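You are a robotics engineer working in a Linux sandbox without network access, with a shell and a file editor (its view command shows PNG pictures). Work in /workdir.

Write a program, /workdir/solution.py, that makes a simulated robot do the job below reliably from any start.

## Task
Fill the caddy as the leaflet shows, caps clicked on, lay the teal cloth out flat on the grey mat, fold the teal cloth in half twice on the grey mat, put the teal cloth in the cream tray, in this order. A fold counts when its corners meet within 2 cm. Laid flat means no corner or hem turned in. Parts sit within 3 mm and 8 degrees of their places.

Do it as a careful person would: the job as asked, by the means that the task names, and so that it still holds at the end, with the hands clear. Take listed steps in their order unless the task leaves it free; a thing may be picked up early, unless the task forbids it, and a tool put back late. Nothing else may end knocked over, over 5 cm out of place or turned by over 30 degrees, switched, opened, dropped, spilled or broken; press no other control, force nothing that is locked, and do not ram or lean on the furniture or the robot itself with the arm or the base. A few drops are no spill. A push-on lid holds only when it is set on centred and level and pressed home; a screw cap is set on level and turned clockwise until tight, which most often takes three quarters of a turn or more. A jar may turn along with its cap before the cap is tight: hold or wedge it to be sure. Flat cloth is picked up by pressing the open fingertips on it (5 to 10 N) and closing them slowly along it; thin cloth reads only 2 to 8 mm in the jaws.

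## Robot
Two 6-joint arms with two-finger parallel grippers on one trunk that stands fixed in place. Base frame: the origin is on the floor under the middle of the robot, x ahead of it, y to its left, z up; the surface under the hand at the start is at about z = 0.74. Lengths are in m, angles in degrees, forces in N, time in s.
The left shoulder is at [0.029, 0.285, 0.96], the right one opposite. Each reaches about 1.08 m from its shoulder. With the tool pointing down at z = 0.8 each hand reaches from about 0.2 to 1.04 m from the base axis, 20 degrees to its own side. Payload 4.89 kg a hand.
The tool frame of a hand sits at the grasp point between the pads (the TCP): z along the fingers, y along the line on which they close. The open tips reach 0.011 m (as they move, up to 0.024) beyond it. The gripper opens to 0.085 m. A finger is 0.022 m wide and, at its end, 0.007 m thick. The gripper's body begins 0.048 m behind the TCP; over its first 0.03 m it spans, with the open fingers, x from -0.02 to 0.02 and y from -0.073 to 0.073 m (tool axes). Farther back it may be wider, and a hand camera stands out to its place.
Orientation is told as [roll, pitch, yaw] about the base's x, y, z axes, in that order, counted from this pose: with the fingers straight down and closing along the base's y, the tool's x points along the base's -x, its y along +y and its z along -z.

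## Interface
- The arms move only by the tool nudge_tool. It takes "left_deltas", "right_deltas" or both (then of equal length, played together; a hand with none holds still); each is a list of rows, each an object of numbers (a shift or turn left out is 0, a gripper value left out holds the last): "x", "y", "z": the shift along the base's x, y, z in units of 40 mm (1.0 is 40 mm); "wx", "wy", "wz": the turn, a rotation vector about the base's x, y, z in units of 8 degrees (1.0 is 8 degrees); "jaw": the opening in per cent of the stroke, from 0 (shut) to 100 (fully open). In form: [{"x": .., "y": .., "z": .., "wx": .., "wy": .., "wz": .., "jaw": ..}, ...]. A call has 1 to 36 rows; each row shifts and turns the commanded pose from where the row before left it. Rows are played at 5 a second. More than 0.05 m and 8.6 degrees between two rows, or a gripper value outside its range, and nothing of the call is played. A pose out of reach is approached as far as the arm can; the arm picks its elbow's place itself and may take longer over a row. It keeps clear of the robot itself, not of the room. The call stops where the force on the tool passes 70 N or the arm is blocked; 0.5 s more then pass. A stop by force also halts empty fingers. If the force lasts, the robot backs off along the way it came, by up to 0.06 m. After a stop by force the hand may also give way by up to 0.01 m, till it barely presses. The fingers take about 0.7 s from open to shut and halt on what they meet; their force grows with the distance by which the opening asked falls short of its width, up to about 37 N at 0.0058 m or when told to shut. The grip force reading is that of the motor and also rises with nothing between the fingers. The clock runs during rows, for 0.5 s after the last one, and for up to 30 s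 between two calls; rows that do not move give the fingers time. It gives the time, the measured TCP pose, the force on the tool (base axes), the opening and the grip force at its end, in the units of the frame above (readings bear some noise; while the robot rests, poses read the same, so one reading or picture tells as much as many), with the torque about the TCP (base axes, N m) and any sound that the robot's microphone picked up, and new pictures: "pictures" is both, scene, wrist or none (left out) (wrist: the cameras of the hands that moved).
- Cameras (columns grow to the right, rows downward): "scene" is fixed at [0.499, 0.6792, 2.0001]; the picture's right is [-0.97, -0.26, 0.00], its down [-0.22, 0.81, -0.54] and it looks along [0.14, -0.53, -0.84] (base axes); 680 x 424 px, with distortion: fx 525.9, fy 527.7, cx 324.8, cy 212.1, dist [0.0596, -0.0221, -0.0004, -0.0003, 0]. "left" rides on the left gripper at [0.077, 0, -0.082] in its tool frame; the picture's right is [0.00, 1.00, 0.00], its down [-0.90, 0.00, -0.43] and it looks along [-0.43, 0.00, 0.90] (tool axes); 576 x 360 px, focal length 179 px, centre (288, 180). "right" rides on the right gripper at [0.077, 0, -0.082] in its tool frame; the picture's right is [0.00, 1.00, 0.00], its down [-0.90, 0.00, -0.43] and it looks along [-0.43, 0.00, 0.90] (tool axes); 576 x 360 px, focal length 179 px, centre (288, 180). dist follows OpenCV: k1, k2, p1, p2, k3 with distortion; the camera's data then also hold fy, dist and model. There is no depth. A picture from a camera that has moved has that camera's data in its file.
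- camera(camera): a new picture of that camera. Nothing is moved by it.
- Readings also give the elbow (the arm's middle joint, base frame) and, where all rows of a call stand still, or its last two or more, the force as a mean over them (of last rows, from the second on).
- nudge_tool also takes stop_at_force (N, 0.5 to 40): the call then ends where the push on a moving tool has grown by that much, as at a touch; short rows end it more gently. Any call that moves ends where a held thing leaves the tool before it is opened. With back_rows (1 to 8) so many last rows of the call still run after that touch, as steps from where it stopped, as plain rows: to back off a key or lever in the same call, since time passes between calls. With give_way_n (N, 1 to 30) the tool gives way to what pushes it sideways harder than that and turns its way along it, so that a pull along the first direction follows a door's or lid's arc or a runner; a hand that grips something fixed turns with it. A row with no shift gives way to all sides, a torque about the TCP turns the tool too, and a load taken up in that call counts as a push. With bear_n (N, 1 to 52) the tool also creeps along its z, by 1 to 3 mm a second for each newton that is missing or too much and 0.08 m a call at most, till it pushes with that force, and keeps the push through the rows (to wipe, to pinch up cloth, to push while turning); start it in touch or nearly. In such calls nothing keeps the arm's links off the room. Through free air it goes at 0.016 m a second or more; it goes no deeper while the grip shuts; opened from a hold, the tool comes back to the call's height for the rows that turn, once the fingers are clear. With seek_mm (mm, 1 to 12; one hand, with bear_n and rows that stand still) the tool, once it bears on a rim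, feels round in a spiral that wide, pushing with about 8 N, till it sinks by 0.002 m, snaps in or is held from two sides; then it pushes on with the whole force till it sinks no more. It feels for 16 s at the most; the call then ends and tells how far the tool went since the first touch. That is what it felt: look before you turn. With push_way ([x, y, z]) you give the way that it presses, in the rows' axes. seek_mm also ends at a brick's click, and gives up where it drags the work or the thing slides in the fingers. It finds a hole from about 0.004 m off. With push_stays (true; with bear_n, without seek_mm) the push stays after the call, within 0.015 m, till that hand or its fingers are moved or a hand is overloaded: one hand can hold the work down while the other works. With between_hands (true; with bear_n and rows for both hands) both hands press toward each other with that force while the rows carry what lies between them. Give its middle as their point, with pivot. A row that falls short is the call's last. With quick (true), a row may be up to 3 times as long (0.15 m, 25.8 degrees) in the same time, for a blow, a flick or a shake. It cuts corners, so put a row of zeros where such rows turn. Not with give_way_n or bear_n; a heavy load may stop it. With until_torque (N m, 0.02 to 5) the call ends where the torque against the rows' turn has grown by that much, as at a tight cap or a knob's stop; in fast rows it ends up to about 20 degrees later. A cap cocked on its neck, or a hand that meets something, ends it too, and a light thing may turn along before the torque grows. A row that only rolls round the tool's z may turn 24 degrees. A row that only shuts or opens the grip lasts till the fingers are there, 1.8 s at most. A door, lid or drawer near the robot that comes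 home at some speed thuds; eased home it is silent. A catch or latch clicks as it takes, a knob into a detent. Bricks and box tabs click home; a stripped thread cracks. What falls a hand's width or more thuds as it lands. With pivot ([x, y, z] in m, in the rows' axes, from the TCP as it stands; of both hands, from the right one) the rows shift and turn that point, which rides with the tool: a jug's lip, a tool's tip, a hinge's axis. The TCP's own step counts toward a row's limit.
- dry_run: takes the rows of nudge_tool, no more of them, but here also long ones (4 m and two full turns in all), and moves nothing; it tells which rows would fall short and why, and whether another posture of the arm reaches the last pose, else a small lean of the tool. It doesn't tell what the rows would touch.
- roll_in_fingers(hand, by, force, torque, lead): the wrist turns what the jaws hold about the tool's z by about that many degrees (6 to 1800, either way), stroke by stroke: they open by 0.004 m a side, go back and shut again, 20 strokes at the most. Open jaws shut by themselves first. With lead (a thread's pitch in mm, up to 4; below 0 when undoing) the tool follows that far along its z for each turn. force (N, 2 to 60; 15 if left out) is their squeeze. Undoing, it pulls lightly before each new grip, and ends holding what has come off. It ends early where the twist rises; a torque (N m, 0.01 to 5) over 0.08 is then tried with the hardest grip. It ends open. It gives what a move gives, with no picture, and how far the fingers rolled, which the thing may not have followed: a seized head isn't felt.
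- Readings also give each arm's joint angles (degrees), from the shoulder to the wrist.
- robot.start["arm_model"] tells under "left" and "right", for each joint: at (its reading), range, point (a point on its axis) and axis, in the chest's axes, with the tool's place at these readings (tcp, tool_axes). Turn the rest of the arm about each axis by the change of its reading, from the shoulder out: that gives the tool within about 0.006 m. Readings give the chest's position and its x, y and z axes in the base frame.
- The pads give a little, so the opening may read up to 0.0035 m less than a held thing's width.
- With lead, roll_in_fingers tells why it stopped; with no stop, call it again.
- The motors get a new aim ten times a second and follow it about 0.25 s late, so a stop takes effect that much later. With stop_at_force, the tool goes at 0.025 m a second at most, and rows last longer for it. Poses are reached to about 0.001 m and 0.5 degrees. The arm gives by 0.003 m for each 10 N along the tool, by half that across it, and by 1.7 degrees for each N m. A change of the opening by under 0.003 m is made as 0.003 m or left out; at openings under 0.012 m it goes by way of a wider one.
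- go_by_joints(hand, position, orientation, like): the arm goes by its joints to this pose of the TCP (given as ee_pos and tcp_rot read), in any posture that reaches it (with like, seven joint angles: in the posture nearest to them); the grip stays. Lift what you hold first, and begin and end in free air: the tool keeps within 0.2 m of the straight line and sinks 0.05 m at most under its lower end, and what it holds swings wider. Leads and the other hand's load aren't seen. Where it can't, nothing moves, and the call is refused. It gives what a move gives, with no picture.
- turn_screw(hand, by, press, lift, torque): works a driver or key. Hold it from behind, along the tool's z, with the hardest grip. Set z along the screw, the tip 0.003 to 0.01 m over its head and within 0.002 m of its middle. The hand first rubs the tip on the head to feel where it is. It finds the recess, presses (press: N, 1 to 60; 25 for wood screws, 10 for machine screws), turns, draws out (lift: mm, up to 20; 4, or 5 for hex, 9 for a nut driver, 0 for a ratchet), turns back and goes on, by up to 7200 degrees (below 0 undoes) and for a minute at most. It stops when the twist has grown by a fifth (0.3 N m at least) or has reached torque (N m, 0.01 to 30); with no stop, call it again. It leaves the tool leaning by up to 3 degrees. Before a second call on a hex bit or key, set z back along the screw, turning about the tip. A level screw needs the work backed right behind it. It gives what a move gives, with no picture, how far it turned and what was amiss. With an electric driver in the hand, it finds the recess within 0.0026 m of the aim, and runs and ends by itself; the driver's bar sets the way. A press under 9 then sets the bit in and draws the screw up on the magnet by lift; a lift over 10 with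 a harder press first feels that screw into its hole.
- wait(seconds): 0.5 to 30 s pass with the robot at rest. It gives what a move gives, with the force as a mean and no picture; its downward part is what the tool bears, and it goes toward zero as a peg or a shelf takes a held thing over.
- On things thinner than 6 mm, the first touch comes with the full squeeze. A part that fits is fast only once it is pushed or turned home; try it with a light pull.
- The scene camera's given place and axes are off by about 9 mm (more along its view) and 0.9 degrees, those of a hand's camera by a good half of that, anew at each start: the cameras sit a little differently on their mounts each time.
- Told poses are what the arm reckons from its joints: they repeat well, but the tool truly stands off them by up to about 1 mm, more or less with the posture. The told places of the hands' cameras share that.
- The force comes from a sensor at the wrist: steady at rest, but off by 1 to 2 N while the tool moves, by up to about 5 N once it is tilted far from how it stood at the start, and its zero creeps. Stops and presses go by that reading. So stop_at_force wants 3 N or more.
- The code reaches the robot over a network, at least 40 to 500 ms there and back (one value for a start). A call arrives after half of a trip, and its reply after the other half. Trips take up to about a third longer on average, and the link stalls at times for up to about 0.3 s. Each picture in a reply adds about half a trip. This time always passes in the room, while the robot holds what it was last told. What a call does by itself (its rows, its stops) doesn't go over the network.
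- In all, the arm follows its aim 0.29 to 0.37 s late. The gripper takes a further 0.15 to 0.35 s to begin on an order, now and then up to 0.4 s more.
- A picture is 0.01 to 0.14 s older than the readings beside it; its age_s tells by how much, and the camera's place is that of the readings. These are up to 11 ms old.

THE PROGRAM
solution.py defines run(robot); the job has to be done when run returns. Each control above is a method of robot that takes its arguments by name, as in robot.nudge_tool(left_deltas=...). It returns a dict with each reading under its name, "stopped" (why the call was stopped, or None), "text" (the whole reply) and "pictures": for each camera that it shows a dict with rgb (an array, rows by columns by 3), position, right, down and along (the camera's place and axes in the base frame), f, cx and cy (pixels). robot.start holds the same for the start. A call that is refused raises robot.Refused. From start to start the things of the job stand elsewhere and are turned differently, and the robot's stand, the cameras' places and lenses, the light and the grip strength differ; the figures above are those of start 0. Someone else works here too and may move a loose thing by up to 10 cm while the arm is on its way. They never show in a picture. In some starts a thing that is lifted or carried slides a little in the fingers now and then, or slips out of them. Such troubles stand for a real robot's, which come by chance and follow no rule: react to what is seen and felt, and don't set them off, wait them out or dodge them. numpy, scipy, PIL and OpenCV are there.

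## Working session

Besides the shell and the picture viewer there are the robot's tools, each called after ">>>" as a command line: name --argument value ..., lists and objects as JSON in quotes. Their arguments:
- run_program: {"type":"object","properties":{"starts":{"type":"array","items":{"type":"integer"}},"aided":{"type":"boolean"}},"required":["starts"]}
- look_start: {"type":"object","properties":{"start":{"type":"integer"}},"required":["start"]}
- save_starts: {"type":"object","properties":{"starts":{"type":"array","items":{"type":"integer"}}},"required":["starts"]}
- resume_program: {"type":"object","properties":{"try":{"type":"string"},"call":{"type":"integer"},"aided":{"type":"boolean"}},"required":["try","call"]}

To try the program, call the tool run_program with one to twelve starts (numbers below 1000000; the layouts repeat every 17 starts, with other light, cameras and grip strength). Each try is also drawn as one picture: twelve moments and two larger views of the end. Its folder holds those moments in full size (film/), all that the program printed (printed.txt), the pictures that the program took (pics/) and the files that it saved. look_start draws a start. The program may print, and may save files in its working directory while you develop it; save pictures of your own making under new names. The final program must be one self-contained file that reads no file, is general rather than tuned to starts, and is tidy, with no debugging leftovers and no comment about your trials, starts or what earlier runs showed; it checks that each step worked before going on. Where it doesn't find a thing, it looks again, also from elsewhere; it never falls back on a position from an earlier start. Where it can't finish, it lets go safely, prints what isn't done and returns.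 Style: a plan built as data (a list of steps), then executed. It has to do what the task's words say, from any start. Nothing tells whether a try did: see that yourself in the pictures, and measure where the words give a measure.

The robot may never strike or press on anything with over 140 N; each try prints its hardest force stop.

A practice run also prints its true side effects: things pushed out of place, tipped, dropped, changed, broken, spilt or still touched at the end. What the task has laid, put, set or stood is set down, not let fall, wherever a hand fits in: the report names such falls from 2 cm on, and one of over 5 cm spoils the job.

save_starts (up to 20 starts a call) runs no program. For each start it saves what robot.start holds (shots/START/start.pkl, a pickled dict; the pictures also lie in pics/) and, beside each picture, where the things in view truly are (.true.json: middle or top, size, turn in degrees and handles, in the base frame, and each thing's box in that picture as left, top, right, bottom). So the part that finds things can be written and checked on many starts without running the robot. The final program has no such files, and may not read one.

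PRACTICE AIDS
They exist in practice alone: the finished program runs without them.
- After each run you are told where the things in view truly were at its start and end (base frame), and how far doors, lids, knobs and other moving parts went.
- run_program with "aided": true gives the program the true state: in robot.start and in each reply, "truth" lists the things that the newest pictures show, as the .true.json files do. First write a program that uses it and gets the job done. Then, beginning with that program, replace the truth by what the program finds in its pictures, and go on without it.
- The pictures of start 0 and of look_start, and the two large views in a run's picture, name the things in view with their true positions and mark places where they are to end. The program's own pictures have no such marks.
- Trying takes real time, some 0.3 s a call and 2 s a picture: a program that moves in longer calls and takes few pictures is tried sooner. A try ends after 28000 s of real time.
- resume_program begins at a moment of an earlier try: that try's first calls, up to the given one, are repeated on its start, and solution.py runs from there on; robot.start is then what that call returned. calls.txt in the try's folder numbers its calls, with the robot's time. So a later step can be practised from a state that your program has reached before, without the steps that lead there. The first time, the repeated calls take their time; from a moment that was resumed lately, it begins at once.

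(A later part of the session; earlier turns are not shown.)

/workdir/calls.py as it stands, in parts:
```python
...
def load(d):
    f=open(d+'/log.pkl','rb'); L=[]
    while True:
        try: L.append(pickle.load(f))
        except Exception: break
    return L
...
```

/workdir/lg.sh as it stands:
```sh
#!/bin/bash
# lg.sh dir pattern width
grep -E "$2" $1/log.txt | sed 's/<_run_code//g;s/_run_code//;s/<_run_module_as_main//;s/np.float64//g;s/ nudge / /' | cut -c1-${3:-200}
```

View /workdir/v/a.png

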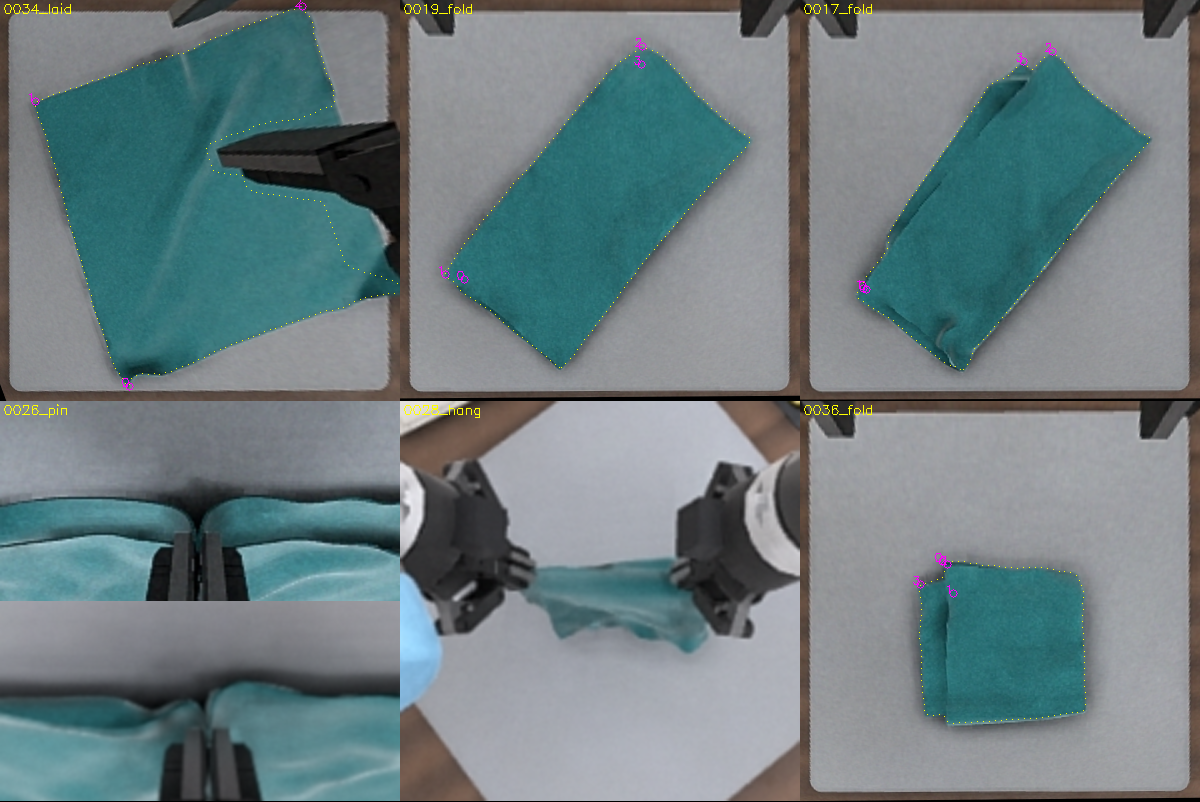

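```bash
cd /workdir; python3 - <<'E'
import json,glob,numpy as np,re
for s in range(17):
    T={}
    for f in glob.glob(f'shots/{s}/pics/*.true.json'):
        for t in json.load(open(f))['things']: T[t['name']+('_top' if 'top' in t else '')]=t
    m=T['grey mat_top']['top']; t=T['cream tray_top']; c=T['teal cloth']['centre']
    p=np.array(t['top'][:2])
    print(s,m[:2],p,round((t['yaw']+45)%90-45),'reach',round(np.linalg.norm(p-[.06,.42]),2),'rel',np.round(p-m[:2],2),'cloth',np.round(np.array(c[:2])-m[:2],2))
for s in (0,2,3,5,10):
    l=[l for l in open(f'runs/025_start{s}/log.txt') if ' laid ' in l][0]
    c=np.array(eval(re.search(r'\[\[.*\]\]',l).group()))
    print(s,l.split()[3],l.split()[-2:],np.round([np.linalg.norm(c[i]-c[(i+1)%4]) for i in range(4)],3),np.round([np.linalg.norm(c[i]-c[i+2]) for i in range(2)],3),c[:,2])
E
grep -c . runs/025_start3/log.txt; ./lg.sh runs/025_start3 "^(4[1-9]|5[0-9]) " 260
```

```text
0 [0.783, -0.035] [0.931 0.306] -5 reach 0.88 rel [0.15 0.34] cloth [-0.14  0.31]
1 [0.883, -0.085] [1.049 0.277] -12 reach 1.0 rel [0.17 0.36] cloth [-0.12  0.31]
2 [0.833, 0.065] [0.995 0.4  ] -8 reach 0.94 rel [0.16 0.34] cloth [-0.1   0.34]
3 [0.833, -0.035] [1.031 0.293] 1 reach 0.98 rel [0.2  0.33] cloth [-0.1   0.32]
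4 [0.733, 0.015] [0.863 0.361] 1 reach 0.81 rel [0.13 0.35] cloth [-0.15  0.26]
5 [0.833, -0.035] [1.012 0.296] 7 reach 0.96 rel [0.18 0.33] cloth [-0.14  0.26]
6 [0.833, 0.015] [0.978 0.345] -10 reach 0.92 rel [0.15 0.33] cloth [-0.14  0.31]
7 [0.733, 0.065] [0.875 0.391] 4 reach 0.82 rel [0.14 0.33] cloth [-0.12  0.3 ]
8 [0.833, 0.015] [0.995 0.37 ] -1 reach 0.94 rel [0.16 0.36] cloth [-0.14  0.24]
9 [0.783, 0.065] [0.999 0.407] -26 reach 0.94 rel [0.22 0.34] cloth [-0.14  0.27]
10 [0.733, 0.065] [0.98  0.382] -15 reach 0.92 rel [0.25 0.32] cloth [-0.12  0.33]
11 [0.783, -0.035] [0.943 0.332] 10 reach 0.89 rel [0.16 0.37] cloth [-0.11  0.26]
12 [0.783, 0.065] [0.974 0.402] -17 reach 0.91 rel [0.19 0.34] cloth [-0.15  0.27]
13 [0.783, 0.015] [0.915 0.338] -1 reach 0.86 rel [0.13 0.32] cloth [-0.1   0.36]
14 [0.733, 0.065] [0.879 0.391] 2 reach 0.82 rel [0.15 0.33] cloth [-0.13  0.31]
15 [0.683, 0.065] [0.846 0.428] 4 reach 0.79 rel [0.16 0.36] cloth [-0.11  0.29]
16 [0.483, 0.015] [0.646 0.337] -17 reach 0.59 rel [0.16 0.32] cloth [-0.14  0.32]
0 0.0682 ['0.93', '0.756'] [0.27  0.277 0.29  0.288] [0.392 0.4  ] [0.699 0.743 0.748 0.75 ]
2 0.082 ['0.94', '0.754'] [0.28  0.279 0.283 0.294] [0.411 0.392] [0.746 0.743 0.741 0.743]
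3 0.0781 ['0.98', '0.752'] [0.291 0.284 0.294 0.286] [0.416 0.401] [0.744 0.752 0.752 0.741]
5 0.0787 ['0.95', '0.761'] [0.279 0.282 0.283 0.298] [0.408 0.399] [0.746 0.743 0.741 0.742]
10 0.0846 ['0.95', '0.755'] [0.295 0.28  0.27  0.259] [0.409 0.37 ] [0.743 0.741 0.743 0.743]
99
41  camer look_from<look_at_cloth left 
42 80.0 fly<press_on  L [0.8073, 0.0597, 0.804] [0.4, 0.0, -17.1] F[-0.1, -0.3, 0.8] g0.0404 0.1 
43 81.7 press_on<pinch  L [0.8073, 0.061, 0.7747] [-0.3, -0.2, -17.1] F[-0.1, -0.3, 0.6] g0.0404 0.1 
44 83.5 press_on<pinch  L [0.8074, 0.0609, 0.7655] [0.0, -0.3, -17.0] F[-1.43, 0.61, 5.11] g0.0408 1.4 
45 91.4 pinch<take_tip  L [0.8088, 0.0618, 0.7678] [-0.1, -0.1, -17.3] F[0.79, 3.9, 8.19] g0.0053 3.9 
46 93.0 pinch<take_tip  L [0.8067, 0.0609, 0.7797] [0.0, -0.1, -17.3] F[-0.06, -0.21, 0.08] g0.0019 34.2 
47 96.3 carry<stretch  L [0.8034, 0.0966, 1.0154] [0.0, -0.1, -17.3] F[-0.07, 0.13, 0.38] g0.0019 34.0 R [0.8033, -0.1672, 1.0162] [0.0, 0.3, -33.5] F[-0.26, 0.03, 0.43] g0.0019 34.1 
48 98.0 carry<stretch  L [0.8035, 0.102, 1.0162] [0.0, -0.1, -17.3] F[-0.08, -0.02, 0.08] g0.0019 33.7 R [0.8042, -0.1731, 1.0157] [0.0, -0.2, -33.5] F[-0.09, 0.03, 0.0] g0.0019 33.6 
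49 99.7 carry<stretch  L [0.8032, 0.1082, 1.0158] [-0.4, 0.1, -17.3] F[0.18, -0.56, 0.41] g0.0019 33.8 R [0.8029, -0.1789, 1.0155] [0.0, -0.2, -33.5] F[-0.21, 0.4, 0.25] g0.0019 33.9 
50 101.3 carry<stretch  L [0.8034, 0.1144, 1.0156] [0.0, -0.1, -17.3] F[-0.23, -0.9, 0.14] g0.0019 33.5 R [0.804, -0.1854, 1.0157] [0.2, 0.4, -33.5] F[-0.06, 0.96, 0.02] g0.0019 33.3 
51 106.3 carry<drag_down  L [0.683, 0.108, 0.7789] [0.2, 0.4, -17.3] F[1.0, -0.5, 0.9] g0.0019 33.9 R [0.683, -0.1799, 0.7799] [-0.2, -0.1, -33.7] F[0.0, 0.7, 0.4] g0.0019 33.5 
52 108.0 set_gap<release  R [0.683, -0.1799, 0.7798] [-0.2, -0.1, -33.7] F[0.2, 0.13, 0.39] g0.0352 0.0 
53 109.2 release<take_neighbours  R [0.6831, -0.1799, 0.8298] [-0.2, -0.1, -33.7] F[-0.1, 0.4, -0.6] g0.0352 0.1 
54 112.1 fly<look_from  R [0.8735, -0.0653, 0.9296] [0.4, 0.0, 0.0] F[-0.3, 0.4, 0.1] g0.0852 0.1 
55  camer look_from<look_at_cloth right 
56 116.1 fly<press_on  R [0.8377, -0.0441, 0.8036] [0.0, 0.1, 95.0] F[-0.4, -0.1, 0.5] g0.0404 0.0 
57 117.6 press_on<pinch  R [0.8367, -0.0432, 0.7744] [-0.1, 0.1, 95.0] F[0.0, 0.2, 0.4] g0.0404 0.0 
58 119.4 press_on<pinch  R [0.8373, -0.0435, 0.7662] [0.1, 0.0, 95.0] F[-0.71, -0.22, 4.95] g0.0408 1.1 
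59 122.9 pinch<take_tip  R [0.8381, -0.0433, 0.7672] [-0.5, -0.1, 95.2] F[-1.03, 0.81, 7.93] g0.0 27.5 
```

```bash
cd /workdir; grep -l push_stays dev/*.py runs/01*/solution.py; for f in $(grep -l push_stays dev/x_*.py); do cat $f; done; grep -E "^#" runs/01[5-8]_start7/log.txt | cut -c1-220
```

```text
dev/x_c6.py
runs/014_start7/solution.py
runs/015_start7/solution.py
def run(robot):
    place=resume(robot,'008_start7'); rig=place.rig
    o=overview(place,'before','right'); c=corners(o)
    for a,b in ((-1,1),(1,1),(-1,-1),(1,-1)):
        hand='left' if b>0 else 'right'; other=OTHER[hand]
        out=unit([a,b]); corner=c[a,b].xy
        anchor=corner-out*.27; 
        yaw=closing_along(out); note("stroke",a,b)
        rig.move(**{other:place.travel(other,holding(place,other,anchor,.03,0)._replace(gap=0.016),.86),hand:place.travel(hand,holding(place,hand,corner-out*.08,.03,yaw)._replace(gap=0.016),.86)})
        rig.move(.01,still=1,**{other:holding(place,other,anchor,.003,0),hand:holding(place,hand,corner-out*.08,.004,yaw)})
        rig.play({other:[{}]*5},bear_n=10,push_way=[0,0,-1],push_stays=True)
        rig.play({hand:[{}]*5},bear_n=2.5,push_way=[0,0,-1])
        rig.go(hand,Pose(rig.position(hand)+at(out*.12,0)),step=.008,bear_n=2.5,push_way=[0,0,-1])
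        rig.move(.02,**{h:Pose(rig.position(h)+.08*UP) for h in HANDS})
        o=overview(place,'laid',hand); c=corners(o)
runs/015_start7/log.txt:# 0 Square(centre=array([0.7325, 0.0662]), yaw=np.float64(0.15242709922118702)) (array([-0.2338, -0.6103]), array([0.4605, 0.5802])) [array([-0.0002, -0.003 , -0.0066, -0.2537,  0.4484, -0.1966]),
runs/015_start7/log.txt:# 3 before 0.0769 [[0.619, 0.212, 0.757], [0.875, 0.192, 0.743], [0.883, -0.078, 0.746], [0.624, -0.06, 0.769]] 0.83 0.772
runs/015_start7/log.txt:# 3 stroke -1 1
runs/015_start7/log.txt:# 11 laid 0.0771 [[0.612, 0.223, 0.751], [0.874, 0.193, 0.743], [0.883, -0.078, 0.745], [0.62, -0.059, 0.766]] 0.85 0.772
runs/015_start7/log.txt:# 11 stroke 1 1
runs/015_start7/log.txt:# 19 laid 0.0639 [[0.658, 0.222, 0.752], [0.896, 0.205, 0.743], [0.883, -0.028, 0.743], [0.648, -0.028, 0.769]] 0.72 0.772
runs/015_start7/log.txt:# 19 stroke -1 -1
runs/015_start7/log.txt:# 27 laid 0.0661 [[0.652, 0.227, 0.751], [0.895, 0.205, 0.743], [0.887, -0.031, 0.743], [0.632, -0.045, 0.743]] 0.74 0.771
runs/015_start7/log.txt:# 27 stroke 1 -1
runs/015_start7/log.txt:# 35 laid 0.068 [[0.669, 0.217, 0.754], [0.915, 0.168, 0.744], [0.947, -0.077, 0.741], [0.667, -0.064, 0.743]] 0.81 0.769
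runs/016_start7/log.txt:# 0 Square(centre=array([0.7325, 0.0662]), yaw=np.float64(0.15242709922118702)) (array([-0.2338, -0.6103]), array([0.4605, 0.5802])) [array([-0.0002, -0.003 , -0.0066, -0.2537,  0.4484, -0.1966]),
runs/016_start7/log.txt:# 3 before 0.071 [[0.598, 0.198, 0.768], [0.808, 0.224, 0.748], [0.841, -0.062, 0.743], [0.621, -0.056, 0.745]] 0.81 0.78
runs/016_start7/log.txt:# 9 gaps [0.0019, 0.0019]
runs/016_start7/log.txt:# 11 [-0.42 -0.31  0.23] [-0.58  0.13  0.23]
runs/016_start7/log.txt:# 26 laid 0.0761 [[0.581, 0.199, 0.757], [0.846, 0.183, 0.743], [0.841, -0.078, 0.743], [0.606, -0.074, 0.768]] 0.84 0.768
runs/016_start7/log.txt:# 32 gaps [0.0, 0.0025]
runs/016_start7/log.txt:# 37 gaps [0.0025]
runs/016_start7/log.txt:# 39 [ 0.   -1.26  0.92] [0.03 0.14 0.24]
runs/016_start7/log.txt:# 54 laid 0.076 [[0.58, 0.197, 0.743], [0.852, 0.212, 0.76], [0.868, -0.079, 0.756], [0.622, -0.039, 0.743]] 0.85 0.764
runs/017_start7/log.txt:# 0 Square(centre=array([0.7325, 0.0662]), yaw=np.float64(0.15242709922118702)) (array([-0.2338, -0.6103]), array([0.4605, 0.5802])) [array([-0.0002, -0.003 , -0.0066, -0.2537,  0.4484, -0.1966]),
runs/017_start7/log.txt:# 3 before 0.071 [[0.598, 0.198, 0.768], [0.808, 0.224, 0.748], [0.841, -0.062, 0.743], [0.621, -0.056, 0.745]] 0.81 0.78
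runs/017_start7/log.txt:# 11 laid 0.0724 [[0.637, 0.185, 0.768], [0.851, 0.229, 0.747], [0.905, -0.051, 0.743], [0.687, -0.071, 0.745]] 0.82 0.779
runs/017_start7/log.txt:# 19 laid 0.0747 [[0.588, 0.177, 0.75], [0.816, 0.212, 0.747], [0.855, -0.081, 0.743], [0.624, -0.076, 0.744]] 0.85 0.762
runs/018_start7/log.txt:# 0 Square(centre=array([0.7325, 0.0662]), yaw=np.float64(0.15242709922118702)) (array([-0.2338, -0.6103]), array([0.4605, 0.5802])) [array([-0.0002, -0.003 , -0.0066, -0.2537,  0.4484, -0.1966]),
runs/018_start7/log.txt:# 8 before 0.0367 [[0.483, 0.198, 0.603], [0.639, 0.235, 0.748], [0.683, -0.05, 0.743], [0.48, -0.071, 0.642]] 0.62 0.75
runs/018_start7/log.txt:# 16 laid 0.0798 [[0.487, 0.144, 0.753], [0.749, 0.231, 0.746], [0.85, -0.046, 0.743], [0.573, -0.112, 0.765]] 0.96 0.765
```

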